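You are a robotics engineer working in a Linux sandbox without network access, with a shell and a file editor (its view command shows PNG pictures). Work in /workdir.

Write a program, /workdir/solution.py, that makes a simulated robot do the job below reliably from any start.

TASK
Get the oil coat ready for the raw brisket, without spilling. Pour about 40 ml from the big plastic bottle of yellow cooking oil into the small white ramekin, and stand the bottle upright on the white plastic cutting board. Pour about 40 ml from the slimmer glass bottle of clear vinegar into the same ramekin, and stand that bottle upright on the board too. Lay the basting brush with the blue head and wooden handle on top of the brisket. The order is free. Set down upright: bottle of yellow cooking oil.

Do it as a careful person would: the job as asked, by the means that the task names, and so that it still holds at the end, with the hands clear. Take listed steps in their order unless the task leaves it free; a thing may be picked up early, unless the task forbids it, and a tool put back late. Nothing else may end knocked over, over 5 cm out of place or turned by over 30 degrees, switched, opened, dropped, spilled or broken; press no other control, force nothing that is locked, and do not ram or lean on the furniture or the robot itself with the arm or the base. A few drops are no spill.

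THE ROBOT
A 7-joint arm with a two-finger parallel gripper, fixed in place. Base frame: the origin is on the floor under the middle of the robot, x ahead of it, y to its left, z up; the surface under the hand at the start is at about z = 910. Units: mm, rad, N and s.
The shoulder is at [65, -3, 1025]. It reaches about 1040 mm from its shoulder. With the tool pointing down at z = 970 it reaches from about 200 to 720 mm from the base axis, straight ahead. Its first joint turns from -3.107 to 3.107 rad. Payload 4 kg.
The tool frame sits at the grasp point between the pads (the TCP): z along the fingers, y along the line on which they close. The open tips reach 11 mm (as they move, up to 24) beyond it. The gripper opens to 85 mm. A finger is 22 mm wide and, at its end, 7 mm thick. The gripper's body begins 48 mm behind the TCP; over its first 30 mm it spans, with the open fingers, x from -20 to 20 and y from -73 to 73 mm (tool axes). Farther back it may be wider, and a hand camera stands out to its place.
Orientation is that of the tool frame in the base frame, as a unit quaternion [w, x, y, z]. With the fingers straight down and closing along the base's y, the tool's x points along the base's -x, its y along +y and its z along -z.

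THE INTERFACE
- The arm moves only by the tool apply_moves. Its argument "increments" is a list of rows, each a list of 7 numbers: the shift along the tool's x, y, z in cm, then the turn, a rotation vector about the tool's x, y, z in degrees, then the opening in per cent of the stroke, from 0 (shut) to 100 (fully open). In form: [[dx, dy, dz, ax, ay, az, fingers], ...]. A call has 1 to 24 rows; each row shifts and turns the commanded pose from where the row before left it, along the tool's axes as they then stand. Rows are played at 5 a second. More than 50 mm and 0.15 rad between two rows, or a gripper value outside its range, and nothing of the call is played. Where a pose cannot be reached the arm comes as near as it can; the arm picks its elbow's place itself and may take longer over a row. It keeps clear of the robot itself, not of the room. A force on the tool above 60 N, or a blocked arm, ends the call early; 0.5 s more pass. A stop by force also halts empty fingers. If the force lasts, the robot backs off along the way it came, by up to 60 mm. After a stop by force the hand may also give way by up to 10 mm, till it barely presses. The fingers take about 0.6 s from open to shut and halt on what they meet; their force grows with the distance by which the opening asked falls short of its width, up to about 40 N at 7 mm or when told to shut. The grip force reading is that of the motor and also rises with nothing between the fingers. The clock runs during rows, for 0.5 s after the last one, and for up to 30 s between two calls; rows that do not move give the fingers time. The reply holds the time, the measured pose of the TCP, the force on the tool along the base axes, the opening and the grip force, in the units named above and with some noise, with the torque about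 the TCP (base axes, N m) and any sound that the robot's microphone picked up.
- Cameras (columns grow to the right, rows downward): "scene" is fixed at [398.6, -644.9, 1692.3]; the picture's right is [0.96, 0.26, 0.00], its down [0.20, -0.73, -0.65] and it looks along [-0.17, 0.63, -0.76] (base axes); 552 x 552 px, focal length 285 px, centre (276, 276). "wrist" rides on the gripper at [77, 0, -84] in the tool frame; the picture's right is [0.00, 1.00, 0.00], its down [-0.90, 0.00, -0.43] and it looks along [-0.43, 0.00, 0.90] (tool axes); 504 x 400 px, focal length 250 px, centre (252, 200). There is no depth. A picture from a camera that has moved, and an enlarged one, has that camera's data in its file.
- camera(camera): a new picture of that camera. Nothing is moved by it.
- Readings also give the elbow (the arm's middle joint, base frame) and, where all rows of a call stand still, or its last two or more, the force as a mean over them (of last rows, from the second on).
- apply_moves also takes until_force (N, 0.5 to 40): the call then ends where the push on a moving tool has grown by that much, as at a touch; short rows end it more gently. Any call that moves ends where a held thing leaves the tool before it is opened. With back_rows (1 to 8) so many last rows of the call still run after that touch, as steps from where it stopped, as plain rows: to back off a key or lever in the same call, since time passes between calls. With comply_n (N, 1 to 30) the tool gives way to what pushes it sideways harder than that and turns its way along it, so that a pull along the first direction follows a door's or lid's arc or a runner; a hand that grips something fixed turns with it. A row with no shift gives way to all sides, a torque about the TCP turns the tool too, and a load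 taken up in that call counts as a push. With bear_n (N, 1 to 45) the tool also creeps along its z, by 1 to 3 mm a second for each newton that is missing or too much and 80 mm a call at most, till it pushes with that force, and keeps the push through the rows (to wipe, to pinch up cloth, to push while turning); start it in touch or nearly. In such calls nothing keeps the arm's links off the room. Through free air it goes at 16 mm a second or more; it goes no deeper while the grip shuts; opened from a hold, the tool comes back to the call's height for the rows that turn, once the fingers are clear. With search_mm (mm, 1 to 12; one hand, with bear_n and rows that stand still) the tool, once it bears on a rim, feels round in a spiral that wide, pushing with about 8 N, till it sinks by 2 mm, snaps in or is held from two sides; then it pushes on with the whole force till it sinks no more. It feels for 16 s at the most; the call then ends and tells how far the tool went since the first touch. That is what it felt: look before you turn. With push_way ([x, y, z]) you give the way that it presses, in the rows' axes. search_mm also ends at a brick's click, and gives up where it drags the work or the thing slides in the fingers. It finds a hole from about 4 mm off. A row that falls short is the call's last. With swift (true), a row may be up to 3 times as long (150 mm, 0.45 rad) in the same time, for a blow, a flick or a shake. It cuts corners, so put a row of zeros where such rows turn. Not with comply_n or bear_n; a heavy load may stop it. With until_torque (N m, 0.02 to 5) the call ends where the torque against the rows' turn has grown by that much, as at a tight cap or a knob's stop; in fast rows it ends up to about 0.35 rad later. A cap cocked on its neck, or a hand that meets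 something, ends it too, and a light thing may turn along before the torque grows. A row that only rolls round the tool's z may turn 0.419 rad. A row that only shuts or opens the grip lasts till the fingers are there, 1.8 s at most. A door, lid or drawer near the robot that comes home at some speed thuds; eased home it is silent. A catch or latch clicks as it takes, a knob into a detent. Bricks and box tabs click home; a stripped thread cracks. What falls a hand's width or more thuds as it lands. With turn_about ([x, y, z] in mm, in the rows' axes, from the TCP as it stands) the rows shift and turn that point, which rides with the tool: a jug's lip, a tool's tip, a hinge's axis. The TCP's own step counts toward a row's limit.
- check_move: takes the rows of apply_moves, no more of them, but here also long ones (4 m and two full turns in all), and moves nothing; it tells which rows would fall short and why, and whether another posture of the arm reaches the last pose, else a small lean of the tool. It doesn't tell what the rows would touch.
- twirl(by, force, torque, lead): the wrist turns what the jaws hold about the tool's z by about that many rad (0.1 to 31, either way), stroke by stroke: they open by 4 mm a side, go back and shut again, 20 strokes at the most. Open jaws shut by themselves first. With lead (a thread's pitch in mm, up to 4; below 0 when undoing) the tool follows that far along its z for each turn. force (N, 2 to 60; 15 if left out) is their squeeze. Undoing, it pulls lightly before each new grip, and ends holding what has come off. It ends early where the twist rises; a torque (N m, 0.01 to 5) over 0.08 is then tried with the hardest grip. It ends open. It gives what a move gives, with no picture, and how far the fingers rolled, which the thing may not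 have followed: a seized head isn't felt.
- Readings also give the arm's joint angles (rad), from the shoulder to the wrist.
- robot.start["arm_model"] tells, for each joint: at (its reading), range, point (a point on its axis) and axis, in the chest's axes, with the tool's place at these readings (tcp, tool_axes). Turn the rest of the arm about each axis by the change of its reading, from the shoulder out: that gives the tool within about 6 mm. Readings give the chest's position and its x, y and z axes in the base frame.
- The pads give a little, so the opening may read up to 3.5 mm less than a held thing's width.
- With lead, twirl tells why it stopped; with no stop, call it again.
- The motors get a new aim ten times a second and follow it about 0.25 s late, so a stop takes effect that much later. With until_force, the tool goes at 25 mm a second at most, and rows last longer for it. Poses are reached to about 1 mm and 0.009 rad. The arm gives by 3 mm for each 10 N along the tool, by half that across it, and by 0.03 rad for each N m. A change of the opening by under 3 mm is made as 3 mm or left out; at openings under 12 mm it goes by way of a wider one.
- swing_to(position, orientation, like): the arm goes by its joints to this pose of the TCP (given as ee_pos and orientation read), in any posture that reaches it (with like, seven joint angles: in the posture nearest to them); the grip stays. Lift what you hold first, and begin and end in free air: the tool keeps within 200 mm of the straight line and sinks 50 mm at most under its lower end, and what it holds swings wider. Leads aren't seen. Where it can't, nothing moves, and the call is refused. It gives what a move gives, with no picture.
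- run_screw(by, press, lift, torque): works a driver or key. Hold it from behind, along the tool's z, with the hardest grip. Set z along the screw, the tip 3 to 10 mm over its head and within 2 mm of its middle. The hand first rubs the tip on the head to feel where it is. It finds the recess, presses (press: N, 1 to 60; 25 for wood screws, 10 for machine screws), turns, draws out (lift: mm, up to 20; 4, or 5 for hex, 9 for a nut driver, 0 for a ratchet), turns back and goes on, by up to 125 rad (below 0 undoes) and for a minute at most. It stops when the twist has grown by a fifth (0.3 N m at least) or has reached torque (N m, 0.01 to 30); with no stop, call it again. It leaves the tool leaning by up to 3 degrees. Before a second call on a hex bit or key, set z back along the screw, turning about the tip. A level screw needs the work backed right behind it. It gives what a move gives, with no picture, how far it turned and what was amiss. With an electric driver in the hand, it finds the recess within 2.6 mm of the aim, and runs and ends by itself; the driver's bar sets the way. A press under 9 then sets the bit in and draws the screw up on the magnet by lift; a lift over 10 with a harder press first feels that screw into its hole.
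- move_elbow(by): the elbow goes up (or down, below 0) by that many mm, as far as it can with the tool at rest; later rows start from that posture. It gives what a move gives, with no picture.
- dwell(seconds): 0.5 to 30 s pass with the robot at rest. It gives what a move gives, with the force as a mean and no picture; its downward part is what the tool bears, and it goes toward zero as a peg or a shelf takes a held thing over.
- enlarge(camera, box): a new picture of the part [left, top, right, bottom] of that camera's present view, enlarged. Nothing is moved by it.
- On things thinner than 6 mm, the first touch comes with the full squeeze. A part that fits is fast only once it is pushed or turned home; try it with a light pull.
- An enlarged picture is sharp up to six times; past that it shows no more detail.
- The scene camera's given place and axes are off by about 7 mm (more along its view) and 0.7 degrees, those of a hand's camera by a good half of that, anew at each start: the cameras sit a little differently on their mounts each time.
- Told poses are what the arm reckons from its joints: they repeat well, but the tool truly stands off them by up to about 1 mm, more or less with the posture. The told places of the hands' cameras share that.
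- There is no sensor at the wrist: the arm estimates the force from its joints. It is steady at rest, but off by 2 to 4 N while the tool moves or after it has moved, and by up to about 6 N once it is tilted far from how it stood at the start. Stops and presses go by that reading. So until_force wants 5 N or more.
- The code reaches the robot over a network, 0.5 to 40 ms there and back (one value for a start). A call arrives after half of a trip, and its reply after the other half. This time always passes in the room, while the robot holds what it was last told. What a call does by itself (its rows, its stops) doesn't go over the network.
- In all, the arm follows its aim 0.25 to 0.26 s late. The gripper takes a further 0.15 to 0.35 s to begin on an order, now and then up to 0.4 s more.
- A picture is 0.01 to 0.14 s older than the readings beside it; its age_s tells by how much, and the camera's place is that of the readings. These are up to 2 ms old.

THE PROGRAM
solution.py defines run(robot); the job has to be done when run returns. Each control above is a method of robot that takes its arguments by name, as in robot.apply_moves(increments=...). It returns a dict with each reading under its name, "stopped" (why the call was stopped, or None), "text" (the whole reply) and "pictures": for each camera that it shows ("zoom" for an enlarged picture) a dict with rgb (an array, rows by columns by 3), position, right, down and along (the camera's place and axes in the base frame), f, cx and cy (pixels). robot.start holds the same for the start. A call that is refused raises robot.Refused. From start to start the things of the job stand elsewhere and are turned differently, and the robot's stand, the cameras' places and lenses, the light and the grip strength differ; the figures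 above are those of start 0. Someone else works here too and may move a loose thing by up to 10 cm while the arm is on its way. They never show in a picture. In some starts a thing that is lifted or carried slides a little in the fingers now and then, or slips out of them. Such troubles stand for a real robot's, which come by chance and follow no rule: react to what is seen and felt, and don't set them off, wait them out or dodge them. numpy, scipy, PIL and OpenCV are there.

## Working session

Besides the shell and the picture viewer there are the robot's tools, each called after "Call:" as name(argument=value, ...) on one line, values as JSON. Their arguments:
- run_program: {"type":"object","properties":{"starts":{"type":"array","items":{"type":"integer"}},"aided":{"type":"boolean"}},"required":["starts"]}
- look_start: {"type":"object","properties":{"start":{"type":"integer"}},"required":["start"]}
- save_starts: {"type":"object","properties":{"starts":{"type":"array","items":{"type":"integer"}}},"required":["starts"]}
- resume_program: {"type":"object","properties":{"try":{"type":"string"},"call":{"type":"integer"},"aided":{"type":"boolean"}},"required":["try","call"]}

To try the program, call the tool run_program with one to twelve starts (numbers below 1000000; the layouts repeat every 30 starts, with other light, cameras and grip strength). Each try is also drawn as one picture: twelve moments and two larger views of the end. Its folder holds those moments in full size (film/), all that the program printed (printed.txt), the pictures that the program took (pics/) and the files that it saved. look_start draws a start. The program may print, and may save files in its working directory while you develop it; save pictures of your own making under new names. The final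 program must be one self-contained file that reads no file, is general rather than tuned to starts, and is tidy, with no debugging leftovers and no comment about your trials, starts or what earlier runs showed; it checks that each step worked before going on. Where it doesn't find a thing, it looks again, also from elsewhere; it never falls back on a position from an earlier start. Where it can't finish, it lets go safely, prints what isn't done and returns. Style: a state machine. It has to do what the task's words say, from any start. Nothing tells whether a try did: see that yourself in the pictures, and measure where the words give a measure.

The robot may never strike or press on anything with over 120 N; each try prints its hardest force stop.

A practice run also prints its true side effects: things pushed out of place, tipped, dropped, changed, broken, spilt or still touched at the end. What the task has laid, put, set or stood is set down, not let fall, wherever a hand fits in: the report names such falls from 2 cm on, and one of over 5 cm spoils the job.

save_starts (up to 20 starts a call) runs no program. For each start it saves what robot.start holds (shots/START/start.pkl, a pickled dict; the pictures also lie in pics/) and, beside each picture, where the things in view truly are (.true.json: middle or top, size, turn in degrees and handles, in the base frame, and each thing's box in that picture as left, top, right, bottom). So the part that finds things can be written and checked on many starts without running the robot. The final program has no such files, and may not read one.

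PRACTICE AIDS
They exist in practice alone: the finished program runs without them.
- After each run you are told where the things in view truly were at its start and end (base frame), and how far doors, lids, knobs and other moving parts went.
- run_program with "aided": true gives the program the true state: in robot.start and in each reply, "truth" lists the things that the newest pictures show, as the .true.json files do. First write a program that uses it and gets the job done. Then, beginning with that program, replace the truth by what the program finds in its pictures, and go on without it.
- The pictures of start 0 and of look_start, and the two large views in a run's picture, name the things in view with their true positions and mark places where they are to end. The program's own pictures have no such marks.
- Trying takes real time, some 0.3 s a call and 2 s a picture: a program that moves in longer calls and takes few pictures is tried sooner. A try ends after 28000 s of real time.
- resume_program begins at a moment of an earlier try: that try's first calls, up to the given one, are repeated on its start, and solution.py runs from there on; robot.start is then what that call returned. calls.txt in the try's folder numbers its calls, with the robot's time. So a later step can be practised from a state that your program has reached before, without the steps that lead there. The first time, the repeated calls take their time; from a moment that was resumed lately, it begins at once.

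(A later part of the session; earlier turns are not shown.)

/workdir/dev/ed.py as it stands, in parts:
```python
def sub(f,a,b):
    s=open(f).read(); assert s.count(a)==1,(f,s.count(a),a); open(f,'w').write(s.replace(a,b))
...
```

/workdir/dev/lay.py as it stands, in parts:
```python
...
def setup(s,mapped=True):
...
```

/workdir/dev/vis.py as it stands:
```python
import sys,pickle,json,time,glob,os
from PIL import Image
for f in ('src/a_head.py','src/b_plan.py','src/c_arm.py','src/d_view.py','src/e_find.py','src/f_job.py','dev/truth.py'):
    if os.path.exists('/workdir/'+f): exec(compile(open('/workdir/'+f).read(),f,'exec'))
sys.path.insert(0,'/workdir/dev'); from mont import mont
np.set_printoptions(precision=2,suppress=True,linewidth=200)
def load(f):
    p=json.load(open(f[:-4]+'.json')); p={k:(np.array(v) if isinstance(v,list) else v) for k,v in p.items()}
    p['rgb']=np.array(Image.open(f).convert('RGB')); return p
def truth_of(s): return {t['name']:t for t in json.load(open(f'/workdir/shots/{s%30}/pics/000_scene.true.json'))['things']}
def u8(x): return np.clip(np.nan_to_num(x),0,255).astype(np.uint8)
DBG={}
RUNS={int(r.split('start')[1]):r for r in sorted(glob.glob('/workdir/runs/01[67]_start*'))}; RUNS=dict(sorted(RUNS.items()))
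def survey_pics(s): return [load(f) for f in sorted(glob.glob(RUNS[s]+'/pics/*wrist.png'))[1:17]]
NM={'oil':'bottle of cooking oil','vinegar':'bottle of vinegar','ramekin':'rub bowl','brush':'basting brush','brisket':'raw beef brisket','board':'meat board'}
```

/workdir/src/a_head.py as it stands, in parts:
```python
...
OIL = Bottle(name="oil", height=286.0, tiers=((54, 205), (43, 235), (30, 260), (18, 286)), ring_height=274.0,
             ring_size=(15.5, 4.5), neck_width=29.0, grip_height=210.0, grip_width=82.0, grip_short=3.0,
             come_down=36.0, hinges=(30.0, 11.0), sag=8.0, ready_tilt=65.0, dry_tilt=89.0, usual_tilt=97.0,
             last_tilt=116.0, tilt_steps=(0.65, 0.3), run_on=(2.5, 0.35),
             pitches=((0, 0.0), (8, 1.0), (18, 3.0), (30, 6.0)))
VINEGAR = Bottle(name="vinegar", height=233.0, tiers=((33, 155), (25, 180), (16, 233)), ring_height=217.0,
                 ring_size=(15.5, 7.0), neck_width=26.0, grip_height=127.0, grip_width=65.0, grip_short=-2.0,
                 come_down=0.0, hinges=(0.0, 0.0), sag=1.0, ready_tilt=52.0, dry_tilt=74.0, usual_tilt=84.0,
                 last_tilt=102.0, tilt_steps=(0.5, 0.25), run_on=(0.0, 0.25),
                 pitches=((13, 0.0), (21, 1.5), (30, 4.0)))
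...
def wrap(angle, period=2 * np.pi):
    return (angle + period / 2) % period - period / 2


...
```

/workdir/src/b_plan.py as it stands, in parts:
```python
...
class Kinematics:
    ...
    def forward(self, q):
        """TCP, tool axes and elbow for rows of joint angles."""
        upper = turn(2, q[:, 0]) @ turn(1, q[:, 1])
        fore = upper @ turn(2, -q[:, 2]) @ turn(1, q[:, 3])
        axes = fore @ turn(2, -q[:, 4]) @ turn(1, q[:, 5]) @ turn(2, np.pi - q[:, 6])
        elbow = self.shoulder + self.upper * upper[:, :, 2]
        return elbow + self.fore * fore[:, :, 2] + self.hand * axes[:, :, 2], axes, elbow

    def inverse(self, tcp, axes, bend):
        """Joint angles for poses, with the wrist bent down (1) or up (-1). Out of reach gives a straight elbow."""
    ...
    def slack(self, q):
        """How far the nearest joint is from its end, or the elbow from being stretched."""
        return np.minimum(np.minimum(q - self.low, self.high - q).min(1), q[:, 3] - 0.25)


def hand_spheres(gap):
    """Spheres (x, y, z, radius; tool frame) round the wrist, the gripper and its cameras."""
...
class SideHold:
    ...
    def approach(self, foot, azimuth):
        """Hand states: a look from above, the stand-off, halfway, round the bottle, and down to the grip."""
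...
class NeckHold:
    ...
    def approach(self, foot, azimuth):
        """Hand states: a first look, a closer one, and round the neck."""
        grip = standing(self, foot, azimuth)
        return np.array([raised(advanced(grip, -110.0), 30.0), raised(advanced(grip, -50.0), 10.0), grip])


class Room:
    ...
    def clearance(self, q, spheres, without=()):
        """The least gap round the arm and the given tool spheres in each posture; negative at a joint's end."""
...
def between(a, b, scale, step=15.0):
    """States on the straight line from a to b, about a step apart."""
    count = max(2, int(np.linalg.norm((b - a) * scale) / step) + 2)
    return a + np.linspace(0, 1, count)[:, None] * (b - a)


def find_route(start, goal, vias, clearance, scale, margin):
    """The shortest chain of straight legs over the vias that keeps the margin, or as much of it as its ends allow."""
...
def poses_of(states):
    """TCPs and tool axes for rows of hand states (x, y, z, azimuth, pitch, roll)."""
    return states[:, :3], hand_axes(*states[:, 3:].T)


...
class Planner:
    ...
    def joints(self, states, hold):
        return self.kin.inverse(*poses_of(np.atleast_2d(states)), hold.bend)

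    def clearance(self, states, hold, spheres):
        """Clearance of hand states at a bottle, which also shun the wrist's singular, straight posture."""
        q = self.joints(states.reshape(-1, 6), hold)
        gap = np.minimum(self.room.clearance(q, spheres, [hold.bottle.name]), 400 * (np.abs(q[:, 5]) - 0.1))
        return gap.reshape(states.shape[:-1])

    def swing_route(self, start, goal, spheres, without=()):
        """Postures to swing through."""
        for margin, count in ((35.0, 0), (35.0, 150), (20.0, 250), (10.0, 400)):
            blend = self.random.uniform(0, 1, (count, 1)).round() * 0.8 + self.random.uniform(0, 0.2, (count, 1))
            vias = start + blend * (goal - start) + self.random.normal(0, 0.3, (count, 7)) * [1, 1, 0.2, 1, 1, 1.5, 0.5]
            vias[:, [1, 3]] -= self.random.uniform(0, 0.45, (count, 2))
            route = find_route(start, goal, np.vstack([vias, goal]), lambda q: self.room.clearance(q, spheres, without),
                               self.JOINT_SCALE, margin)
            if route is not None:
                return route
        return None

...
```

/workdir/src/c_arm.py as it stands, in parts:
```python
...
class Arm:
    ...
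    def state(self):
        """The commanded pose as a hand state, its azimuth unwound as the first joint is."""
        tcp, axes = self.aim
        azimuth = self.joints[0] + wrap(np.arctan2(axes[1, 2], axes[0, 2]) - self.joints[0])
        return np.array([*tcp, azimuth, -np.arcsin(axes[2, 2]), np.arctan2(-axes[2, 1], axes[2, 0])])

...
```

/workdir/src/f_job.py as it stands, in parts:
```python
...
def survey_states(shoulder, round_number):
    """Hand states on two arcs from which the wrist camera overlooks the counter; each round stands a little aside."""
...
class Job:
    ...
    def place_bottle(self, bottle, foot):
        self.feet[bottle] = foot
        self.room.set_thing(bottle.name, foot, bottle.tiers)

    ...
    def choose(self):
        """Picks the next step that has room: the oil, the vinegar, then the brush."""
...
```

```bash
cd /workdir && sed -n 300,600p src/f_job.py
```

```text
        self.check_hold()
        return pour

    def ease(self, states):
        if self.move(states, step=8, until_force=14):
            raise Trouble("something is in the way at the ramekin")

    def pour(self):
        """Brings the bottle over the ramekin, aims by the wrist camera, pours the dose and tips the bottle back."""
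        pour = self.bring_over()
        if self.planner.pour_clearance([pour])[0] < 5:
            pour = self.bring_over([pour.side])
        way_in = pour.way_in()[:1]
        try:
            self.ease(pour.way_in())
            way_in, view = pour.way_in(), self.look()
            self.check_hold(view)
            rim = self.aim(view, (14, 7, 3, 2), 18) + RAMEKIN_HEIGHT * UP
            pour.target = view.on_plane(view.project(rim), COUNTER + RAMEKIN_HEIGHT) - RAMEKIN_HEIGHT * UP
            self.place_ramekin(pour.target)
            way_in = pour.way_in()
            self.ease(way_in[-1])
            self.bring_level_in_sight(pour)
            self.dose(pour)
        finally:
            self.move(way_in[::-1], step=20)
        return State.STAND

    def gauge(self, pour, tilt):
        """Tips the bottle to a tilt and looks: the ml in the ramekin or None, and whether oil has begun to come."""
        self.arm.play(zip(*poses_of(pour.states(tilt))))
        view, hold = self.look(), pour.hold
        foot = self.aim(view, (5, 2), 12)
        volume = read_volume(view, foot, self.level)
        if volume is not None:
            self.level = volume
        if np.linalg.norm((self.ring_in_hand(view) - hold.ring) * [1, 1, 0.7]) > 9:
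            raise Slid(f"the {hold.bottle.name} has moved in the fingers")
        return volume, hold.bottle is OIL and oil_shows(view, foot)

    def bring_level_in_sight(self, pour):
        """Pitches the hand further down while the level lies beyond the picture's edge."""
        for _ in range(4):
            if self.gauge(pour, pour.hold.bottle.dry_tilt)[0] is not None:
                return
            pour.pitch += 0.06
            if self.planner.pour_clearance([pour])[0] < 5:
                break
            self.ease(pour.way_in()[-1])
        raise Trouble("the level in the ramekin is not in sight")

    def settled_level(self, pour, tilt):
        """The ml in the ramekin while nothing runs."""
        volumes = []
        for _ in range(8):
            volume, _ = self.gauge(pour, tilt)
            volumes += [volume] * (volume is not None)
            if len(volumes) == 3:
                self.level = np.median(volumes)
                return self.level
        raise Trouble("the level in the ramekin cannot be read")

    def let_run(self, pour, tilt, goal, running):
        """Tips on in small steps till the level nears the goal or is lost from sight. Gives the last tilt."""
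        arm, bottle = self.arm, pour.hold.bottle
        start, pause = self.level, 0
        record = [(arm.time - 1, start), (arm.time, start)]
        while arm.time - record[-1][0] < 2:
            volume, stream = self.gauge(pour, tilt)
            if volume is not None:
                record.append((arm.time, volume))
                self.poured[bottle] = volume - self.base[bottle]
            flow, level = np.polyfit(*(np.array(record[-3:]) - [arm.time, 0]).T, 1)
            if not running and (stream or level > start + 2.5):
                running, pause = True, 2
            seconds_left = (goal - level - bottle.run_on[0]) / max(flow, 0.5) - bottle.run_on[1]
            if running and seconds_left < 0.7:
                time.sleep(max(0.0, seconds_left))
                break
            pause -= 1
            if pause < 0 and volume is not None and flow < 1.0 + (goal - level) / 15:
                tilt += bottle.tilt_steps[running]
                pause = int(running)
            if tilt > bottle.last_tilt:
                raise Trouble(f"no more {bottle.name} comes")
        return tilt

    def dose(self, pour):
        """Pours while watching the level, reads it again at rest, and tops up if need be."""
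        bottle = pour.hold.bottle
        tilt = bottle.dry_tilt
        if bottle not in self.base:
            self.base[bottle] = self.settled_level(pour, tilt)
        for attempt in range(4):
            tilt = self.let_run(pour, tilt, self.base[bottle] + DOSE_ML, running=attempt > 0)
            self.arm.play(zip(*poses_of(pour.states(tilt - 5))))
            self.arm.rest(1.0)
            self.poured[bottle] = self.settled_level(pour, tilt - 5) - self.base[bottle]
            if not self.needs_pour(bottle):
                print(f"poured {self.poured[bottle]:.0f} ml of {bottle.name}")
                return
            tilt -= 1.5
        raise Trouble(f"too little {bottle.name} has come")

    def spots(self, bottle):
        """(cost, foot) of places on the board; best near its ends, off the brush, and leaving room for later pours."""
        spots, reach = [], BOARD_SIZE / 2 - bottle.tiers[0][0] - 30
        middle, other = np.array([*self.board[:2], COUNTER + BOARD_THICKNESS]), VINEGAR if bottle is OIL else OIL
        for along, across in product((-1, -0.5, 0, 0.5, 1), (-1, 0, 1)):
            foot = middle + turn(2, self.board[2])[:, :2] @ (reach * [along, across])
            cost = 0.8 * (1 - abs(along)) + 0.2 * abs(across)
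            if self.brush is not None and not self.brush_laid:
                cost += max(0, 260 - np.linalg.norm(foot[:2] - self.brush[0][:2])) / 40
            if self.needs_pour(bottle):
                cost += np.linalg.norm(foot - self.ramekin) / 150 + 5 * (np.linalg.norm(foot - self.feet[bottle]) < 40)
            if other in self.feet and self.needs_pour(other):
                with self.room.supposing(bottle.name, foot, bottle.tiers):
                    cost += 60 / max(10, self.planner.grip_clearance(SideHold(other), self.feet[other]).max())
            spots.append((cost, foot))
        return spots

    def touch_down(self, expected):
        """Lowers the held bottle till it bears on something, which it should do after the expected distance."""
        start = self.arm.aim
        self.arm.shift((10 - expected) * UP, step=5, until_force=14)
        if not self.arm.touch(start[0] - expected * UP, -30 * UP, 10):
            self.arm.line(*start)
            raise Trouble("the bottle did not touch down")

    def follow_hold(self):
        """Notes how the bottle now sits in the fingers, however badly."""
        try:
            self.check_hold()
        except Slid:
            self.in_doubt = True

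    def stand(self):
        """Carries the bottle to the board (or else back), sets it down by touch, lets go and sees that it stands."""
        arm, hold, bottle = self.arm, self.hold, self.hold.bottle
        self.attempts["set down"] += 1
        self.follow_hold()
        for spots in [self.spots(bottle), [(0.0, self.feet[bottle])]][self.attempts["set down"] > 2:]:
            foot, route = self.planner.stand_route(arm.state(), hold, spots)
            if route is not None:
                break
        else:
            raise Trouble(f"no room to stand the {bottle.name}")
        arm.glide(route)
        azimuth = route[-1, 3]
        for _ in range(3):
            before = np.array(hold.upright())
            self.follow_hold()
            self.move(standing(hold, foot + Planner.LIFT * UP, azimuth), step=10)
            if np.abs(hold.upright() - before).max() < 0.04:
                break
        self.touch_down(Planner.LIFT)
        self.let_go()
        self.place_bottle(bottle, foot)
        arm.shift(Planner.RISE * UP, step=8)
        arm.opening = 100.0
        self.move(hold.approach(foot, azimuth)[0], step=15)
        self.place_bottle(bottle, meeting_point([self.sight_bottle(bottle, foot, from_above=True)], foot[2]))
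        if bottle is OIL:
            self.faces = azimuth
        return State.SURVEY if self.in_doubt else State.CHOOSE

    def let_go(self):
        opening = 45.0 if self.hold is None else 100 * self.hold.OPEN_GAP / STROKE
        self.hold, self.brush_held, self.attempts["set down"] = None, None, 0
        self.arm.fingers(opening)

    # ------------------------------------------------------------ the brush

    def brush_points(self, along):
        """Points of the held brush in the tool frame, so far along it from its middle."""
        (tcp, axes), brush, support = self.brush_held
        return ([*brush[:2], support + 6] + along[:, None] * heading(brush[2]) - tcp) @ axes

    def brush_spheres(self):
        points = self.brush_points(np.linspace(-0.5, 0.5, 7) * BRUSH_LENGTH)
        return np.vstack([hand_spheres(20.0), np.column_stack([points, np.full(7, 22.0)])])

    def pick_brush(self):
        """Looks at the brush from just above, pinches its handle and lifts it."""
        arm, planner, (brush, support) = self.arm, self.planner, self.brush
        self.attempts["brush"] += 1
        self.fresh = False
        grip = planner.brush_grip(brush, support, self.board)
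        if grip is None:
            raise Trouble("no room to take the brush")
        arm.opening = 100.0
        self.swing(planner.top_joints(*grip)[0], hand_spheres(STROKE))
        chart = Chart([hide_fingers(self.look())], 1.0, brush[:2] - 160, (320, 320))
        seen, score = find_brush(chart, support - COUNTER + 9, brush[2] + np.radians(np.arange(-12, 12.5, 1)))
        if score < 0.15 or np.linalg.norm(seen[:2] - brush[:2]) > 15:
            raise Trouble("the brush does not lie where it was expected")
        spin = turn(2, seen[2] - brush[2])
        tcp, axes = [*seen[:2], 0] + spin @ (grip[0] - [*brush[:2], 0]), spin @ grip[1]
        arm.opening = 42.0
        arm.line(*planner.hover(tcp, axes, 0.6))
        arm.line(tcp - 12 * axes[:, 2], axes, step=15)
        arm.touch(tcp, (4 if support < COUNTER + 20 else 12) * axes[:, 2], 7)
        support += arm.tcp[2] - tcp[2]
        arm.line(arm.tcp + 2.5 * UP, axes)
        arm.fingers(0)
        if not 7 < arm.gap < 26:
            raise Trouble("the fingers did not close on the brush's handle")
        self.brush_held = arm.aim, seen, support
        arm.shift(15 * UP, step=8)
        arm.line(*planner.hover(*self.brush_held[0]))
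        if arm.gap < 7:
            raise Lost("the brush did not come along")
        return State.LAY_BRUSH

    def check_over_brisket(self):
        """Sees that the brisket is below, and follows the brush if it has slid along its handle."""
        arm, view, along = self.arm, self.look(), np.arange(-220.0, 220.0, 2.0)
        if meat_share(view, *self.brisket) < 0.15:
            raise Trouble("the brisket does not lie where it was expected")
        slide = brush_slide(view, arm.tcp + self.brush_points(along) @ arm.axes.T, along)
        if abs(slide) > 25:
            grip, brush, support = self.brush_held
            self.brush_held = grip, brush + slide * heading(brush[2]), support
            raise Slid("the brush has slid in the fingers")

    def lay_brush(self):
        """Brings the brush over the brisket (or else back), lowers it to just above the meat and lets go."""
        arm, planner, (brisket, top) = self.arm, self.planner, self.brisket
        self.attempts["set down"] += 1
        going_back = self.attempts["set down"] > 3
        lay = self.brush_held[0] if going_back else planner.brush_lay(*self.brush_held, brisket, top + 4, arm.joints)
        if lay is None:
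            raise Trouble("no room to lay the brush down")
        tcp, axes = lay
        self.swing(planner.top_joints(tcp, axes)[0], self.brush_spheres())
        if arm.gap < 7:
            raise Lost("the brush has left the fingers")
        if not going_back:
            self.check_over_brisket()
        arm.line(*planner.hover(tcp, axes, 0.4))
        arm.line(tcp - 15 * axes[:, 2], axes)
        arm.touch(tcp, np.zeros(3), 5)
        self.let_go()
        arm.shift(10 * UP)
        arm.line(*planner.hover(tcp, axes))
        arm.fingers(100)
        return State.SURVEY

    # ------------------------------------------------------------ when something goes wrong

    def back_out(self):
        """Draws the open hand up and back from whatever is between the fingers, as far as there is room."""
        arm, spheres = self.arm, hand_spheres(STROKE)
        for shift in (36 * UP, -BACK_OFF * arm.axes[:, 2], 80 * UP):
            tcp, axes = arm.aim
            shares = np.linspace(0, 1, 9)
            joints = self.kin.inverse(tcp + shares[:, None] * shift, np.array([axes] * 9), np.sign(arm.joints[5]))
            gaps = self.room.clearance(joints, spheres[spheres[:, 2] < -50])
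            free = np.logical_and.accumulate(gaps >= min(gaps[0] - 1, 10))
            if free[1]:
                arm.shift(shares[free][-1] * shift, step=12)

    def recover(self):
        """Puts down what is held, clears the hand and looks again."""
        if self.hold is not None or self.brush_held is not None:
            if self.attempts["set down"] >= 5:
                return State.FINISH
            return State.STAND if self.hold is not None else State.LAY_BRUSH
        self.arm.fingers(100)
        self.back_out()
        return State.SURVEY if self.troubles < self.MOST_TROUBLES else State.FINISH

    def finish(self):
        """Leaves nothing in the hand, and tells how far the job has got."""
        try:
            if self.hold is not None or self.brush_held is not None:
                if self.hold is not None:
                    self.move([*self.arm.state()[:4], *self.hold.upright()], step=10, until_force=14)
                self.arm.shift((COUNTER - self.arm.tcp[2]) * UP, step=3, until_force=10)
                self.let_go()
                self.back_out()
        except (Trouble, self.robot.Refused) as trouble:
            print(f"FINISH: {trouble}")
        work = self.open_work()
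        print("Not done: " + "; ".join(work) if work else "The job is done.")


def run(robot):
    Job(robot).run()
```

```bash
cd /workdir && ls runs | tail -5; ls runs/032 | head -30; ls runs/032/*601* | head; cat runs/032/*601*/printed.txt; head -20 runs/032/*601*/calls.txt; ls runs/033/*
```

```text
032_start619
032_start620
032_start622
032_start628
033_start601ls: cannot access 'runs/032': No such file or directory
ls: cannot access 'runs/032/*601*': No such file or directory
cat: 'runs/032/*601*/printed.txt': No such file or directory
head: cannot open 'runs/032/*601*/calls.txt' for reading: No such file or directory
ls: cannot access 'runs/033/*': No such file or directory
```

```bash
cd /workdir && cat dev/build.sh dev/log.py dev/lg.sh dev/plantest.py
```

```text
#!/bin/bash
cd /workdir; python3 - "$@" <<'P'
import sys
parts=[open(f'src/{n}.py').read().strip('\n') for n in ('a_head','b_plan','c_arm','d_view','e_find','f_job')]
s='\n\n\n'.join(parts)+'\n'
for extra in sys.argv[1:]: s+=open(f'dev/{extra}.py').read()
open('solution.py','w').write(s)
P
python3 -m py_compile solution.py && wc -l solution.py


# ---- dev logging
import time as _time, pickle as _pickle
_D=[]
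np.set_printoptions(precision=1,suppress=True,linewidth=200)
_NM={'oil':'bottle of cooking oil','vinegar':'bottle of vinegar','ramekin':'rub bowl','brush':'basting brush','brisket':'raw beef brisket','board':'meat board'}
_T={}; _K={}; Job.MOST_TROUBLES=6; _J=[]; _F=open('log.txt','w')
def _p(*a): print(*a,file=_F,flush=True)
def _note(truth):
    for t in truth or []:
        c=np.array(t.get('centre',t.get('top')),float); old=_T.get(t['name']); j=_J[0]
        held=j.hold is not None and _NM[j.hold.bottle.name]==t['name'] or (j.brush_held is not None and t['name']==_NM['brush'])
        if old is not None and t['name'] in _NM.values() and not held and np.linalg.norm(c-old['c'])>3: _p('   TRUTH',t['name'],old['c'],'->',c,'tilt',t.get('tilt'),'at',j.arm.time)
        _T[t['name']]=dict(t,c=c)
def _err(n,p):
    t=_T.get(_NM[n]); return None if t is None or p is None else np.asarray(p)[:2]-t['c'][:2]
def _look(self):
    r=self.robot.camera(camera='wrist'); _note(r.get('truth'))
    _D.append(dict(t=self.arm.time,tcp=self.arm.tcp,axes=self.arm.axes,mount=self.mount,balance=self.balance,state=_K.get('state'),bottle=self.hold and self.hold.bottle.name,ramekin=self.ramekin,truth={n:(t['c'],t.get('yaw'),t.get('tilt')) for n,t in _T.items() if n in _NM.values()})); _pickle.dump(_D,open('looks.pkl','wb'))
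    return View(r['pictures']['wrist'],self.mount,self.balance)
Job.look=_look
def _wrap(owner,name,after):
    get=owner.get if isinstance(owner,dict) else lambda n:getattr(owner,n); f=get(name)
    def g(*a,**k):
        t0=_time.process_time(); r=f(*a,**k); after(a,r,round(_time.process_time()-t0,1)); return r
    if isinstance(owner,dict): owner[name]=g
    else: setattr(owner,name,g)
def _state(n):
    f=getattr(Job,n)
    def g(self):
        if not _J: _J.append(self); _note(self.robot.start.get('truth'))
        _K['state']=n; _p('==',n,self.arm.time,'cpu',round(_time.process_time()))
        try: return f(self)
        except Exception as e: _p('!!',n,repr(e),self.arm.time); raise
    setattr(Job,n,g)
for _n in ('survey','choose','grasp','pour','stand','pick_brush','lay_brush','recover'): _state(_n)
_G=globals(); _r=lambda x:None if x is None else round(float(x),2)
for _n in ('find_board','find_ramekin','find_oil','find_vinegar','find_brush','find_brisket'): _wrap(_G,_n,lambda a,r,t,n=_n:_p('  ',n,r[0],_r(r[1]),'cpu',t))
_wrap(_G,'calibrate',lambda a,r,t:_p('   mount',r[0][:3],np.degrees(r[0][3:])*10,_r(r[3])))
_wrap(_G,'find_ring',lambda a,r,t:a[5]==30 and _p('   ring',None if r[0] is None else a[3].T@(r[0]-a[2]),_r(r[1]),'vs truth',None if r[0] is None or _err(a[1].name,r[0]) is None else a[3].T@np.r_[_err(a[1].name,r[0]),0]))
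_wrap(_G,'fit_ramekin',lambda a,r,t:(_K.update(agree=_r(r[1])),len(a[2])>2 and _p('   ramekin',r[0]-a[1],_r(r[1]),'vs truth',_err('ramekin',r[0]))))
_wrap(_G,'read_volume',lambda a,r,t:_p('   t',_J[0].arm.time,'tilt',_r(np.degrees(np.arccos(_J[0].arm.axes[2]@_J[0].hold.axis()))),'ml',_r(r),'peak',_r(np.nanmax(np.r_[0,wall_profile(*a[:2])[1]])),'gap',_J[0].arm.gap,'like',_K.get('like'),'ram',a[1]-_J[0].ramekin,_K['agree']))
_wrap(Job,'find_things',lambda a,r,t:_p('   errors',*[(n,_err(n,p)) for n,p in (('board',a[0].board),('ramekin',a[0].ramekin),('oil',a[0].feet.get(OIL)),('vinegar',a[0].feet.get(VINEGAR)),('brush',a[0].brush and a[0].brush[0]))],'brisket',a[0].brisket,'laid',a[0].brush_laid,'cpu',t))
def _hold(a,r,t):
    j=a[0]; hold=j.hold; tr=_T.get(_NM[hold.bottle.name]); _K['ring']=r
    if not _K.get('gauge') or np.any(r!=hold.ring): _p('   hold ring',r,'like',_K.get('like'),'upright',np.degrees(hold.upright(r)),'bias',hold.bias,'gap',j.arm.gap,'tilt',_r(np.degrees(np.arccos(min(1,j.arm.axes[2]@hold.axis(r))))),'true',None if tr is None else (j.arm.axes.T@(tr['c']-j.arm.tcp),tr.get('tilt')),'t',j.arm.time)
_wrap(Job,'ring_in_hand',_hold)
_wrap(_G,'ring_likeness',lambda a,r,t:_K.update(like=f'{r[0]:.2f}/{r[1]:.2f}'))
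def _gauge(f):
    def g(*a):
        _K['gauge']=True
        try: return f(*a)
        finally: _K['gauge']=False
    return g
Job.gauge=_gauge(Job.gauge)
_wrap(Arm,'fingers',lambda a,r,t:_p('   fingers',a[1],'gap',a[0].gap,'tcp',a[0].tcp,'t',a[0].time))
_wrap(Arm,'swing',lambda a,r,t:_p('   swing',np.round(a[1],2).tolist(),'off',round(np.abs(a[0].joints-a[1]).max(),2),'t',a[0].time))
_wrap(Arm,'play',lambda a,r,t:r and _p('   touch',a[0].tcp,a[0].force))
_wrap(Planner,'grip',lambda a,r,t:_p('   grip',a[1].bottle.name,np.degrees(a[1].upright()[0]).round(),None if r is None else np.degrees(r).round(),'least',a[4],'cpu',t))
_wrap(Planner,'pour_route',lambda a,r,t:r[0] is not None and _p('   pour az',np.degrees([r[0].azimuth,r[0].pitch]),r[0].side,r[0].height,'gap',a[0].pour_clearance([r[0]]),'legs',len(r[1])-1,'cpu',t))
_wrap(Planner,'stand_route',lambda a,r,t:r[0] is not None and _p('   stand',r[0],np.degrees(r[1][-1,3]).round(),'legs',len(r[1])-1,'cpu',t))
_wrap(Planner,'brush_grip',lambda a,r,t:_p('   brush grip',r and (r[0],np.round(r[1][:,2],2).tolist()),'cpu',t))
_wrap(Planner,'brush_lay',lambda a,r,t:_p('   brush lay',r and (r[0],np.round(r[1][:,2],2).tolist()),'cpu',t))
_wrap(Room,'set_clutter',lambda a,r,t:np.save('clutter.npy',a[1]))
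_wrap(_G,'brush_slide',lambda a,r,t:_p('   slide',r,'true',np.round(_J[0].arm.axes.T@(_T[_NM['brush']]['c']-_J[0].arm.tcp)) if _T else None,'held',_J[0].brush_points(np.zeros(1))[0]))
_wrap(_G,'meat_share',lambda a,r,t:_p('   meat',_r(r)))
#!/bin/bash
# compact log: drops finder lines, swings and dosing lines without change
grep -v "find_\|   swing" $1/log.txt | sed 's/array(//g;s/np.float64//g' | awk '/^   t /{k=$6; if(k==last|| (k!="None" && last!="None" && (k-last<0.7&&last-k<0.7))){skip++; next}; last=k; print substr($0,1,130); next} {last="x"; print}' | cut -c1-${2:-190}
exec(open('dev/lay.py').read())
for s in map(int,sys.argv[1:]):
    j,Rk,o=setup(s); t0=time.process_time(); P=j.planner
    if s>=30:
        rng=np.random.default_rng(s)
        for _ in range(200):
            k=rng.integers(3); d=rng.uniform(40,100)*heading(rng.uniform(0,6.28)); nm=('oil','vinegar','ramekin')[k]; f=(j.feet[OIL],j.feet[VINEGAR],j.ramekin)[k]+d; r=(54,33,44)[k]
            if j.room.distance(np.array([f+90*UP]),[nm])[0]>min(r+10,70) and not on_board(j.board,f[:2],-r) and np.hypot(*f[:2]-kin.shoulder[:2])>220 and all(np.hypot(*(f[:2]-t[0][:2]))>r+t[0][2]+10 for n,t in j.room.things.items() if n!=nm): break
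        j.place_ramekin(f) if k==2 else j.place_bottle((OIL,VINEGAR)[k],f)
    out=[]; q=kin.inverse(*poses_of(survey_states(kin.shoulder,0)[-1:]),1)[0]
    for k in range(8):
        nxt=j.choose()
        if nxt is State.GRASP:
            hold,az=j.plan; b=hold.bottle; tp=isinstance(hold,SideHold); j.attempts[b]+=1; ap=hold.approach(j.feet[b],az); stt=raised(ap[-1],30)
            r=P.swing_route(q,P.joints(ap[0],hold)[0],hand_spheres(85)); out+=[f'| {b.name[:3] if tp else b.name[:3].upper()+str(round(np.degrees(hold.pitch)))} sw{None if r is None else len(r)-1} az{np.degrees(az):.0f} g{P.grip_clearance(hold,j.feet[b])[np.argmin(abs(P.AZIMUTHS-az))]:.0f}']
            if tp:
                pour,route=P.pour_route(stt,hold,P.pours(hold,j.ramekin)); 
                if pour is None: out+=['NOPOUR']
                else: stt=pour.entry(); j.poured[b]=40; out+=[f'P({np.degrees(pour.azimuth):.0f} p{np.degrees(pour.pitch):.0f} h{pour.height:.0f} g{P.pour_clearance([pour])[0]:.0f} z{route[:,2].max()-910:.0f})']
            j.hold=hold; foot,route=P.stand_route(stt,hold,j.spots(b)); j.hold=None
            if foot is None: out+=['NOSTAND']; break
            j.place_bottle(b,foot); out+=['S%d,%d'%tuple((foot[:2]-o)@Rk)+('' if tp else f' z{route[:,2].max()-910-b.ring_height:.0f}')]; q=P.joints(hold.approach(foot,route[-1,3])[0],hold)[0]
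            if b is OIL: j.faces=route[-1,3]
        elif nxt is State.PICK_BRUSH:
            g=P.brush_grip(*j.brush,j.board)
            if g is None: out+=['NOBRUSH']; break
            q1=P.top_joints(*g)[0]; r=P.swing_route(q,q1,hand_spheres(85)); j.brush_held=(g,*j.brush); l=P.brush_lay(*j.brush_held,*j.brisket,q1)
            r2=P.swing_route(q1,P.top_joints(*l)[0],j.brush_spheres()) if l else None
            out+=[f'| br{None if r is None else len(r)-1}/{None if r2 is None else len(r2)-1} tilt{np.degrees(np.arccos(-g[1][2,2])):.0f} q3 {P.top_joints(*g)[:,3].min():.2f} c{P.top_cost(*g):.1f}']; break
        else: out+=[nxt]; break
    print(s,*out,'OPEN' if len(j.open_work())>1 else '',round(time.process_time()-t0),flush=True)
```

```bash
cd /workdir && cat runs/032_start601/printed.txt; ls runs/032_start601 runs/033_start601; wc -l runs/032_start601/calls.txt; sed -n 1,3p runs/032_start601/calls.txt; awk '{print}' runs/032_start601/calls.txt | grep -v camera | cut -c1-150 | sed -n 1,200p | awk 'NR%1==0' | tail -150 | head -120; cat runs/033_start601/printed.txt | head -30
```

```text
poured 43 ml of oil
GRASP: no free way for the arm
SURVEY: no free way for the arm
poured 44 ml of vinegar
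The job is done.
runs/032_start601:
calls.txt
film
film.png
pics
printed.txt
solution.py

runs/033_start601:
calls.txt
film
film.png
printed.txt
solution.py
352 runs/032_start601/calls.txt
1 1.3 s apply_moves
2 13.2 s swing_to
3 13.2 s camera
93 135.1 s apply_moves
95 135.9 s apply_moves
97 136.7 s apply_moves
99 137.4 s apply_moves
101 138.2 s apply_moves
103 139.0 s apply_moves
105 140.1 s apply_moves
106 141.6 s dwell
107 142.3 s apply_moves
109 143.1 s apply_moves
111 143.9 s apply_moves
113 146.7 s apply_moves
115 152.7 s apply_moves
116 157.4 s apply_moves
118 158.2 s apply_moves
119 159.7 s apply_moves
120 162.0 s apply_moves
121 163.1 s apply_moves
122 165.2 s apply_moves
123 167.7 s apply_moves
125 173.9 s apply_moves
126 175.3 s apply_moves
127 177.4 s apply_moves
128 179.3 s apply_moves
129 184.4 s apply_moves
130 185.7 s apply_moves
131 187.8 s apply_moves
132 189.7 s apply_moves
133 192.4 s swing_to
134 203.8 s swing_to
135 206.3 s swing_to
137 207.7 s swing_to
139 209.2 s swing_to
141 210.6 s swing_to
143 211.9 s swing_to
145 213.4 s swing_to
147 215.0 s swing_to
149 216.2 s swing_to
151 217.6 s swing_to
153 219.0 s swing_to
155 220.5 s swing_to
157 221.8 s swing_to
159 227.6 s swing_to
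161 228.9 s swing_to
163 230.5 s swing_to
165 232.2 s swing_to
167 234.1 s swing_to
169 235.3 s swing_to
171 236.7 s swing_to
173 238.2 s swing_to
175 278.9 s swing_to
177 281.6 s apply_moves
179 283.2 s apply_moves
181 284.7 s apply_moves
182 286.4 s apply_moves
184 288.5 s apply_moves
186 292.9 s apply_moves
188 297.9 s apply_moves
190 298.7 s apply_moves
191 299.4 s apply_moves
193 300.2 s apply_moves
195 301.0 s apply_moves
197 301.7 s apply_moves
199 302.5 s apply_moves
201 303.3 s apply_moves
203 304.1 s apply_moves
205 304.8 s apply_moves
207 305.6 s apply_moves
209 306.4 s apply_moves
211 307.2 s apply_moves
213 307.9 s apply_moves
215 308.7 s apply_moves
217 309.5 s apply_moves
219 310.4 s apply_moves
221 311.2 s apply_moves
223 312.0 s apply_moves
225 312.8 s apply_moves
227 313.6 s apply_moves
229 314.4 s apply_moves
231 315.3 s apply_moves
233 316.1 s apply_moves
235 316.9 s apply_moves
237 317.6 s apply_moves
239 318.4 s apply_moves
241 319.2 s apply_moves
243 319.9 s apply_moves
245 320.7 s apply_moves
247 321.5 s apply_moves
249 322.3 s apply_moves
251 323.0 s apply_moves
253 323.8 s apply_moves
255 324.6 s apply_moves
257 325.4 s apply_moves
259 326.2 s apply_moves
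261 326.9 s apply_moves
263 327.7 s apply_moves
265 328.5 s apply_moves
267 329.3 s apply_moves
269 330.1 s apply_moves
271 330.9 s apply_moves
273 331.7 s apply_moves
274 333.2 s dwell
275 333.9 s apply_moves
277 334.7 s apply_moves
279 335.4 s apply_moves
281 338.2 s apply_moves
283 343.5 s apply_moves
285 344.2 s apply_moves
286 345.7 s apply_moves
287 348.4 s apply_moves
288 349.9 s apply_moves
289 352.0 s apply_moves
290 354.7 s apply_moves
292 358.0 s swing_to
293 365.3 s swing_to
295 367.7 s apply_moves
296 369.2 s apply_moves
297 372.1 s apply_moves
298 372.8 s apply_moves
299 374.3 s apply_moves
{'t': 167.7, 'ee_pos': [707.5, 129.3, 1246.8], 'orientation': [0.268, 0.655, -0.271, 0.653], 'joint angles': [-2.009, -0.846, -2.098, 1.25, -2.183, -0.942, 1.388], 'elbow': [181.9, 295.0, 1298.9]}
```

```bash
cd /workdir && cat dev/lay.py dev/ed.py; python3 - <<'P'
import sys; sys.path.insert(0,'dev')
from ed import *
sub(B,'''        """Postures to swing through."""
        for margin,''','''        """Postures to swing through. An elbow that has wandered aside can come back with the upper arm upright."""
        upright = np.array([[start[0] - unwound, 0.0, start[2] - unwound, elbow, *start[4:]]
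                            for unwound, elbow in product((0.0, start[2]), (0.8, 1.1, 1.4))])
        for margin,''')
sub(B,'''            route = find_route(start, goal, np.vstack([vias, goal]), lambda q: self.room.clearance(q, spheres, without),
                               self.JOINT_SCALE, margin)
''','''            route = find_route(start, goal, np.vstack([vias, upright]), lambda q: self.room.clearance(q, spheres),
                               self.JOINT_SCALE, margin)
''')
sub(B,"def swing_route(self, start, goal, spheres, without=()):","def swing_route(self, start, goal, spheres):")
sub(C,'''        """The commanded pose as a hand state, its azimuth unwound as the first joint is."""
        tcp, axes = self.aim
        azimuth = self.joints[0] + wrap(np.arctan2(axes[1, 2], axes[0, 2]) - self.joints[0])
''','''        """The commanded pose as a hand state, its azimuth within half a turn of the arm's."""
        tcp, axes = self.aim
        outward = self.kin.inverse(tcp[None], axes[None], 1)[0, 0]
        azimuth = outward + wrap(np.arctan2(axes[1, 2], axes[0, 2]) - outward)
''')
P
grep -n "swing_route" src/*; dev/build.sh
```

```text
exec(open('/workdir/dev/vis.py').read())
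st=pickle.load(open('/workdir/shots/0/start.pkl','rb')); kin=Kinematics(st)
class R: start=st
def setup(s,mapped=True):
    T=truth_of(s); j=Job(R); H,Rk,o=kitchen(list(T.values()))
    j.room.set_clutter(np.load(f'dev/H{s}.npy') if mapped and os.path.exists(f'dev/H{s}.npy') else H)
    j.board=np.r_[T['meat board']['top'][:2],np.radians(T['meat board']['yaw'])]
    j.place_ramekin(np.r_[T['rub bowl']['centre'][:2],910.])
    for b in (OIL,VINEGAR): j.place_bottle(b,np.r_[T[NM[b.name]]['centre'][:2],910.])
    j.faces=np.radians(T[NM['oil']]['yaw']); tb=T.get(NM['brush'])
    j.brush=np.r_[tb['centre'][:2],np.radians(tb['yaw'])] if tb else np.r_[Rk@[550,300]+o,j.board[2]]
    j.brush=(j.brush,910.)
    j.brisket=(np.r_[Rk@[541,-225]+o,j.board[2]-np.radians(111)],955.); j.mapped=True
    return j,Rk,o
def draw(j,s,k=0.42):
    H=j.room.heights; im=cv2.applyColorMap(u8(H*0.7),cv2.COLORMAP_JET)[...,::-1].copy(); im[H<=0]=40
    im=cv2.resize(im,None,fx=10*k,fy=10*k,interpolation=cv2.INTER_NEAREST)
    P=lambda p:tuple(np.int32((np.array(p[:2])-Room.CORNER[:2]+5)[::-1]*k).tolist())
    for b,c in ((OIL,(255,255,0)),(VINEGAR,(0,255,255))): cv2.circle(im,P(j.feet[b]),int(b.tiers[0][0]*k),c,2)
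    for a in range(4): cv2.line(im,P(j.feet[OIL]),P(j.feet[OIL]+90*heading(j.faces+a*np.pi/2)),(255,255,0),1)
    cv2.circle(im,P(j.ramekin),int(44*k),(255,255,255),2); cv2.circle(im,P(kin.shoulder),int(52*k),(255,0,0),2); cv2.circle(im,P(Room.MAST[0]),int(32*k),(255,0,255),2)
    cv2.polylines(im,[np.int32([P(p) for p in board_shape(*j.board,0)[:24]])],True,(200,200,200),1)
    cv2.line(im,P(j.brush[:2]-103*heading(j.brush[2])[:2]),P(j.brush[:2]+103*heading(j.brush[2])[:2]),(80,80,255),2)
    im=np.ascontiguousarray(im[::-1,::-1][40:520]); cv2.putText(im,str(s),(5,25),0,0.8,(255,255,255),2); return im
if __name__=='__main__' and sys.argv[0].endswith('lay.py'):
    mont([draw(setup(int(s))[0],s) for s in sys.argv[1:]],2,scale=1)
def sub(f,a,b):
    s=open(f).read(); assert s.count(a)==1,(f,s.count(a),a); open(f,'w').write(s.replace(a,b))
def block(f,a,b,new):
    s=open(f).read(); assert s.count(a)==1,(f,a); i=s.index(a); j=s.index(b,i+1) if b else len(s); open(f,'w').write(s[:i]+new+s[j:])
A,B,C,D,E,F=(f'/workdir/src/{n}.py' for n in ('a_head','b_plan','c_arm','d_view','e_find','f_job'))
src/b_plan.py:323:    def swing_route(self, start, goal, spheres):
src/f_job.py:71:        route = self.planner.swing_route(self.arm.joints, joints, spheres)
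1851 solution.py
```

```bash
cd /workdir && cat > dev/t49.py <<'P'
exec(open('dev/lay.py').read())
j,Rk,o=setup(1); P=j.planner
q=np.array([-2.009, -0.846, -2.098, 1.25, -2.183, -0.942, 1.388])
tcp,ax,el=kin.forward(q[None]); print(tcp,el,ax[0][:,2])
foot=tcp[0]+98*ax[0][:,2]; foot[2]=921; j.place_bottle(OIL,foot); j.poured[OIL]=40
print(j.choose()); hold,az=j.plan
goal=P.joints(hold.approach(j.feet[VINEGAR],az)[0],hold)[0]
for g in (goal,kin.inverse(*poses_of(survey_states(kin.shoulder,1)[:1]),1)[0]):
  for k in range(3):
    t=time.process_time(); r=P.swing_route(q,g,hand_spheres(85)); print(None if r is None else np.round(r,2).tolist(),round(time.process_time()-t,1))
print(j.room.clearance(q[None],hand_spheres(85)))
P
python3 dev/t49.py
```

```text
[[ 720.83  115.34 1254.97]] [[ 193.67  285.17 1303.69]] [ 0.71 -0.7  -0.01]
State.GRASP
None 5.1
None 4.8
None 4.7
None 3.0
None 3.2
[[-2.01, -0.85, -2.1, 1.25, -2.18, -0.94, 1.39], [-2.4, -0.46, -2.09, 1.12, -1.74, -1.0, 1.39], [-2.01, 0.0, -2.1, 1.4, -2.18, -0.94, 1.39], [0.53, -0.11, 0.0, 1.21, -0.85, 1.75, 1.1]] 1.4
[88.86]
```

```bash
cd /workdir && cat >> dev/t49.py <<'P'
print('goal',goal.round(2), j.room.clearance(goal[None],hand_spheres(85)))
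for e in (0.8,1.1,1.4):
    u=np.array([q[0],0,q[2],e,*q[4:]]); u2=np.array([q[0]-q[2],0,0,e,*q[4:]])
    for a,b in ((q,u),(u,u2),(u2,goal),(u,goal)):
        s=between(a,b,P.JOINT_SCALE); c=j.room.clearance(s,hand_spheres(85)); print(e,c.min().round(),c.argmin(),len(c),kin.forward(s[c.argmin()][None])[0].round(),kin.slack(s).min().round(2))
print(kin.low,kin.high)
P
python3 dev/t49.py | tail -16
```

```text
[[-2.01, -0.85, -2.1, 1.25, -2.18, -0.94, 1.39], [-2.4, -0.46, -2.09, 1.12, -1.74, -1.0, 1.39], [-2.01, 0.0, -2.1, 1.4, -2.18, -0.94, 1.39], [0.53, -0.11, 0.0, 1.21, -0.85, 1.75, 1.1]] 1.0
[88.86]
goal [ 0.7   0.32  0.    2.12 -1.78 -1.74  0.68] [78.3]
0.8 26.0 27 39 [[ 621.  -31. 1593.]] 0.55
0.8 58.0 0 102 [[ 533. -164. 1688.]] 0.55
0.8 57.0 44 57 [[ 501.  -70. 1198.]] 0.3
0.8 22.0 99 133 [[ 516.  -97. 1180.]] 0.3
1.1 26.0 25 36 [[ 637.  -53. 1487.]] 0.85
1.1 58.0 0 102 [[ 584. -159. 1542.]] 0.85
1.1 44.0 34 49 [[ 506.  -81. 1193.]] 0.3
1.1 9.0 89 130 [[ 513. -111. 1171.]] 0.3
1.4 26.0 25 36 [[ 630.  -77. 1379.]] 0.87
1.4 58.0 0 102 [[ 590. -158. 1388.]] 0.87
1.4 25.0 24 42 [[ 508. -101. 1182.]] 0.3
1.4 -2.0 76 128 [[ 505. -129. 1160.]] 0.3
[-3.05 -2.2  -3.05  0.03 -3.05 -2.04 -3.05] [3.05 2.2  3.05 2.53 3.05 2.04 3.05]
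```

```bash
cd /workdir && python3 - <<'P'
import sys; sys.path.insert(0,'dev')
from ed import *
sub(B,"for margin, count in ((35.0, 0), (35.0, 150), (20.0, 250), (10.0, 400)):","for margin, count in ((35.0, 0), (35.0, 150), (20.0, 0), (20.0, 250), (10.0, 0), (10.0, 400)):")
P
dev/build.sh; python3 dev/t49.py | head -9; (python3 dev/plantest.py $(seq 0 14) > dev/p1.txt 2>&1 &  python3 dev/plantest.py $(seq 15 29) > dev/p2.txt 2>&1; wait); cat dev/p1.txt dev/p2.txt
```

```text
1851 solution.py
[[ 720.83  115.34 1254.97]] [[ 193.67  285.17 1303.69]] [ 0.71 -0.7  -0.01]
State.GRASP
[[-2.01, -0.85, -2.1, 1.25, -2.18, -0.94, 1.39], [-2.01, 0.0, -2.1, 0.8, -2.18, -0.94, 1.39], [0.7, 0.32, 0.0, 2.12, -1.78, -1.74, 0.68]] 1.4
[[-2.01, -0.85, -2.1, 1.25, -2.18, -0.94, 1.39], [-2.01, 0.0, -2.1, 0.8, -2.18, -0.94, 1.39], [0.7, 0.32, 0.0, 2.12, -1.78, -1.74, 0.68]] 1.2
[[-2.01, -0.85, -2.1, 1.25, -2.18, -0.94, 1.39], [-2.01, 0.0, -2.1, 0.8, -2.18, -0.94, 1.39], [0.7, 0.32, 0.0, 2.12, -1.78, -1.74, 0.68]] 1.2
[[-2.01, -0.85, -2.1, 1.25, -2.18, -0.94, 1.39], [-2.01, 0.0, -2.1, 1.1, -2.18, -0.94, 1.39], [0.53, -0.11, 0.0, 1.21, -0.85, 1.75, 1.1]] 1.0
[[-2.01, -0.85, -2.1, 1.25, -2.18, -0.94, 1.39], [-2.01, 0.0, -2.1, 1.1, -2.18, -0.94, 1.39], [0.53, -0.11, 0.0, 1.21, -0.85, 1.75, 1.1]] 1.5
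[[-2.01, -0.85, -2.1, 1.25, -2.18, -0.94, 1.39], [-2.01, 0.0, -2.1, 1.1, -2.18, -0.94, 1.39], [0.53, -0.11, 0.0, 1.21, -0.85, 1.75, 1.1]] 1.5
[88.86]
0 | oil sw1 az75 g34 P(70 p0 h100 g14 z329) S446,543 | vin sw1 az95 g35 P(75 p13 h100 g26 z210) S333,426 | br2/2 tilt0 q3 0.93 c0.6  6
1 | oil sw1 az10 g60 P(-110 p0 h100 g24 z344) S400,596 | vin sw1 az-65 g75 P(-85 p13 h100 g32 z197) S333,426 | br2/2 tilt0 q3 0.73 c0.7  6
2 | VIN45 sw1 az70 g45 S399,362 z53 | oil sw2 az-40 g24 P(-90 p0 h100 g24 z254) S400,596 | vin sw1 az-45 g67 P(-75 p13 h100 g34 z170) S467,362 | br2/2 tilt6 q3 0.41 c0.9  9
3 | oil sw1 az60 g62 P(65 p0 h100 g24 z329) S400,596 | vin sw1 az-30 g49 P(-50 p13 h100 g34 z170) S333,426 | br2/2 tilt0 q3 0.72 c0.6  5
4 | oil sw1 az110 g23 P(110 p0 h100 g24 z480) S445,595 | vin sw2 az115 g36 P(115 p13 h100 g34 z170) S332,426 | br2/2 tilt0 q3 0.94 c0.8  6
5 | oil sw1 az60 g49 P(70 p0 h100 g16 z480) S400,596 | vin sw1 az90 g35 P(80 p13 h100 g25 z197) S333,426 | br2/2 tilt0 q3 0.93 c0.6  8
6 | oil sw1 az60 g49 P(70 p0 h100 g11 z480) S400,596 | vin sw1 az90 g35 P(80 p13 h100 g29 z170) S333,426 | br2/2 tilt0 q3 0.93 c0.6  6
7 | oil sw1 az60 g40 P(70 p0 h100 g16 z309) S400,596 | vin sw1 az85 g29 P(80 p13 h100 g25 z197) S333,426 | br2/2 tilt0 q3 0.93 c0.8  5
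8 | oil sw1 az70 g37 P(-40 p0 h100 g24 z335) S400,596 | vin sw1 az95 g34 P(50 p21 h124 g18 z261) S333,426 | br2/2 tilt0 q3 0.98 c0.6  12
9 | oil sw1 az85 g41 P(70 p0 h100 g24 z308) S446,543 | vin sw1 az95 g35 P(75 p13 h100 g34 z170) S333,426 | br2/2 tilt0 q3 0.86 c0.6  5
10 | oil sw1 az15 g48 P(-90 p0 h100 g18 z333) S400,596 | vin sw1 az-55 g77 P(-75 p13 h100 g34 z197) S332,426 | br2/2 tilt0 q3 0.96 c0.7  6
11 | OIL45 sw2 az30 g24 S400,542 z53 | VIN45 sw2 az45 g68 S332,363 z82 | oil sw2 az-50 g92 P(-90 p0 h100 g21 z454) S400,596 | vin sw1 az-55 g38 P(-85 p13 h100 g34 z170) S332,426 | br2/2 tilt0 q3 1.02 c0.7  18
12 | oil sw1 az60 g56 P(75 p0 h100 g24 z480) S354,596 | vin sw2 az90 g35 P(80 p13 h100 g34 z170) S333,426 | br2/2 tilt0 q3 0.72 c0.6  6
13 | oil sw1 az60 g51 P(80 p0 h100 g24 z480) S354,596 | vin sw1 az-25 g41 P(-40 p13 h100 g34 z170) S333,426 | br2/2 tilt6 q3 0.45 c0.7  6
14 | VIN45 sw1 az-40 g48 S467,553 z82 | oil sw1 az-50 g15 P(-40 p0 h100 g24 z280) S354,384 | vin sw1 az-10 g59 P(-35 p13 h100 g34 z408) S467,617 | br2/2 tilt0 q3 0.72 c0.6  10
15 | VIN45 sw3 az20 g25 S400,617 z93 | oil sw1 az65 g28 P(-55 p0 h100 g21 z327) S354,384 | vin sw1 az130 g59 P(-40 p13 h100 g34 z181) S467,617 | br1/2 tilt0 q3 1.11 c0.7  26
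16 | VIN45 sw2 az40 g34 S400,617 z82 | oil sw2 az70 g37 P(-60 p0 h100 g17 z400) S354,384 | vin sw1 az135 g61 P(-45 p13 h100 g23 z253) S400,617 | br1/2 tilt0 q3 0.66 c1.0  19
17 | oil sw1 az15 g43 P(20 p0 h100 g24 z346) S400,596 | vin sw1 az-70 g79 P(-85 p13 h100 g34 z170) S333,426 | br2/2 tilt0 q3 0.73 c0.7  8
18 | oil sw1 az60 g62 P(70 p0 h100 g24 z308) S446,543 | vin sw1 az-25 g39 P(-40 p13 h100 g34 z170) S333,617 | br2/2 tilt0 q3 0.86 c0.6  6
19 | OIL45 sw2 az10 g37 S400,543 z153 | oil sw1 az60 g49 P(-35 p0 h100 g24 z454) S446,596 | vin sw1 az80 g38 P(70 p13 h100 g34 z170) S333,426 | br2/2 tilt0 q3 0.96 c0.6  12
20 | oil sw1 az90 g25 P(75 p0 h100 g24 z313) S446,384 | vin sw1 az95 g35 P(80 p13 h100 g34 z170) S333,617 | br2/2 tilt6 q3 0.51 c0.7  7
21 | oil sw1 az95 g56 P(110 p4 h112 g19 z330) S400,596 | vin sw1 az-15 g41 P(-35 p13 h100 g34 z170) S333,490 | br1/2 tilt0 q3 0.38 c1.3  6
22 | VIN45 sw2 az45 g47 S400,617 z82 | oil sw1 az70 g37 P(-50 p0 h100 g24 z342) S354,384 | vin sw1 az135 g62 P(-35 p13 h100 g34 z286) S467,617 | br1/2 tilt0 q3 0.98 c0.6  21
23 | oil sw1 az60 g64 P(75 p0 h100 g24 z480) S400,543 | vin sw1 az100 g35 P(80 p13 h100 g34 z170) S333,363 | br2/2 tilt0 q3 0.86 c1.0  7
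24 | oil sw1 az60 g42 P(75 p0 h100 g24 z309) S400,596 | vin sw1 az85 g35 P(85 p13 h100 g34 z170) S333,426 | br2/2 tilt0 q3 0.93 c0.6  6
25 | oil sw1 az60 g60 P(75 p0 h100 g24 z374) S354,596 | vin sw1 az-25 g41 P(-45 p13 h100 g34 z170) S333,426 | br2/2 tilt6 q3 0.45 c0.7  5
26 | oil sw1 az15 g49 P(15 p0 h100 g24 z480) S400,596 | vin sw1 az-65 g58 P(-80 p13 h100 g34 z170) S332,426 | br2/2 tilt0 q3 0.90 c0.7  7
27 | oil sw1 az80 g29 P(70 p0 h100 g24 z262) S446,543 | vin sw1 az-30 g29 P(-45 p13 h100 g34 z170) S400,363 | br3/2 tilt0 q3 0.96 c0.6  5
28 | OIL45 sw1 az15 g38 S353,437 z77 | oil sw1 az-40 g101 P(-75 p0 h100 g24 z360) S400,596 | vin sw1 az-45 g79 P(-40 p13 h100 g34 z170) S332,426 | br2/2 tilt0 q3 0.60 c0.7  10
29 | oil sw1 az60 g51 P(80 p0 h100 g20 z480) S446,543 | vin sw1 az95 g35 P(85 p13 h100 g34 z170) S333,426 | br2/2 tilt0 q3 0.86 c0.6  7
```

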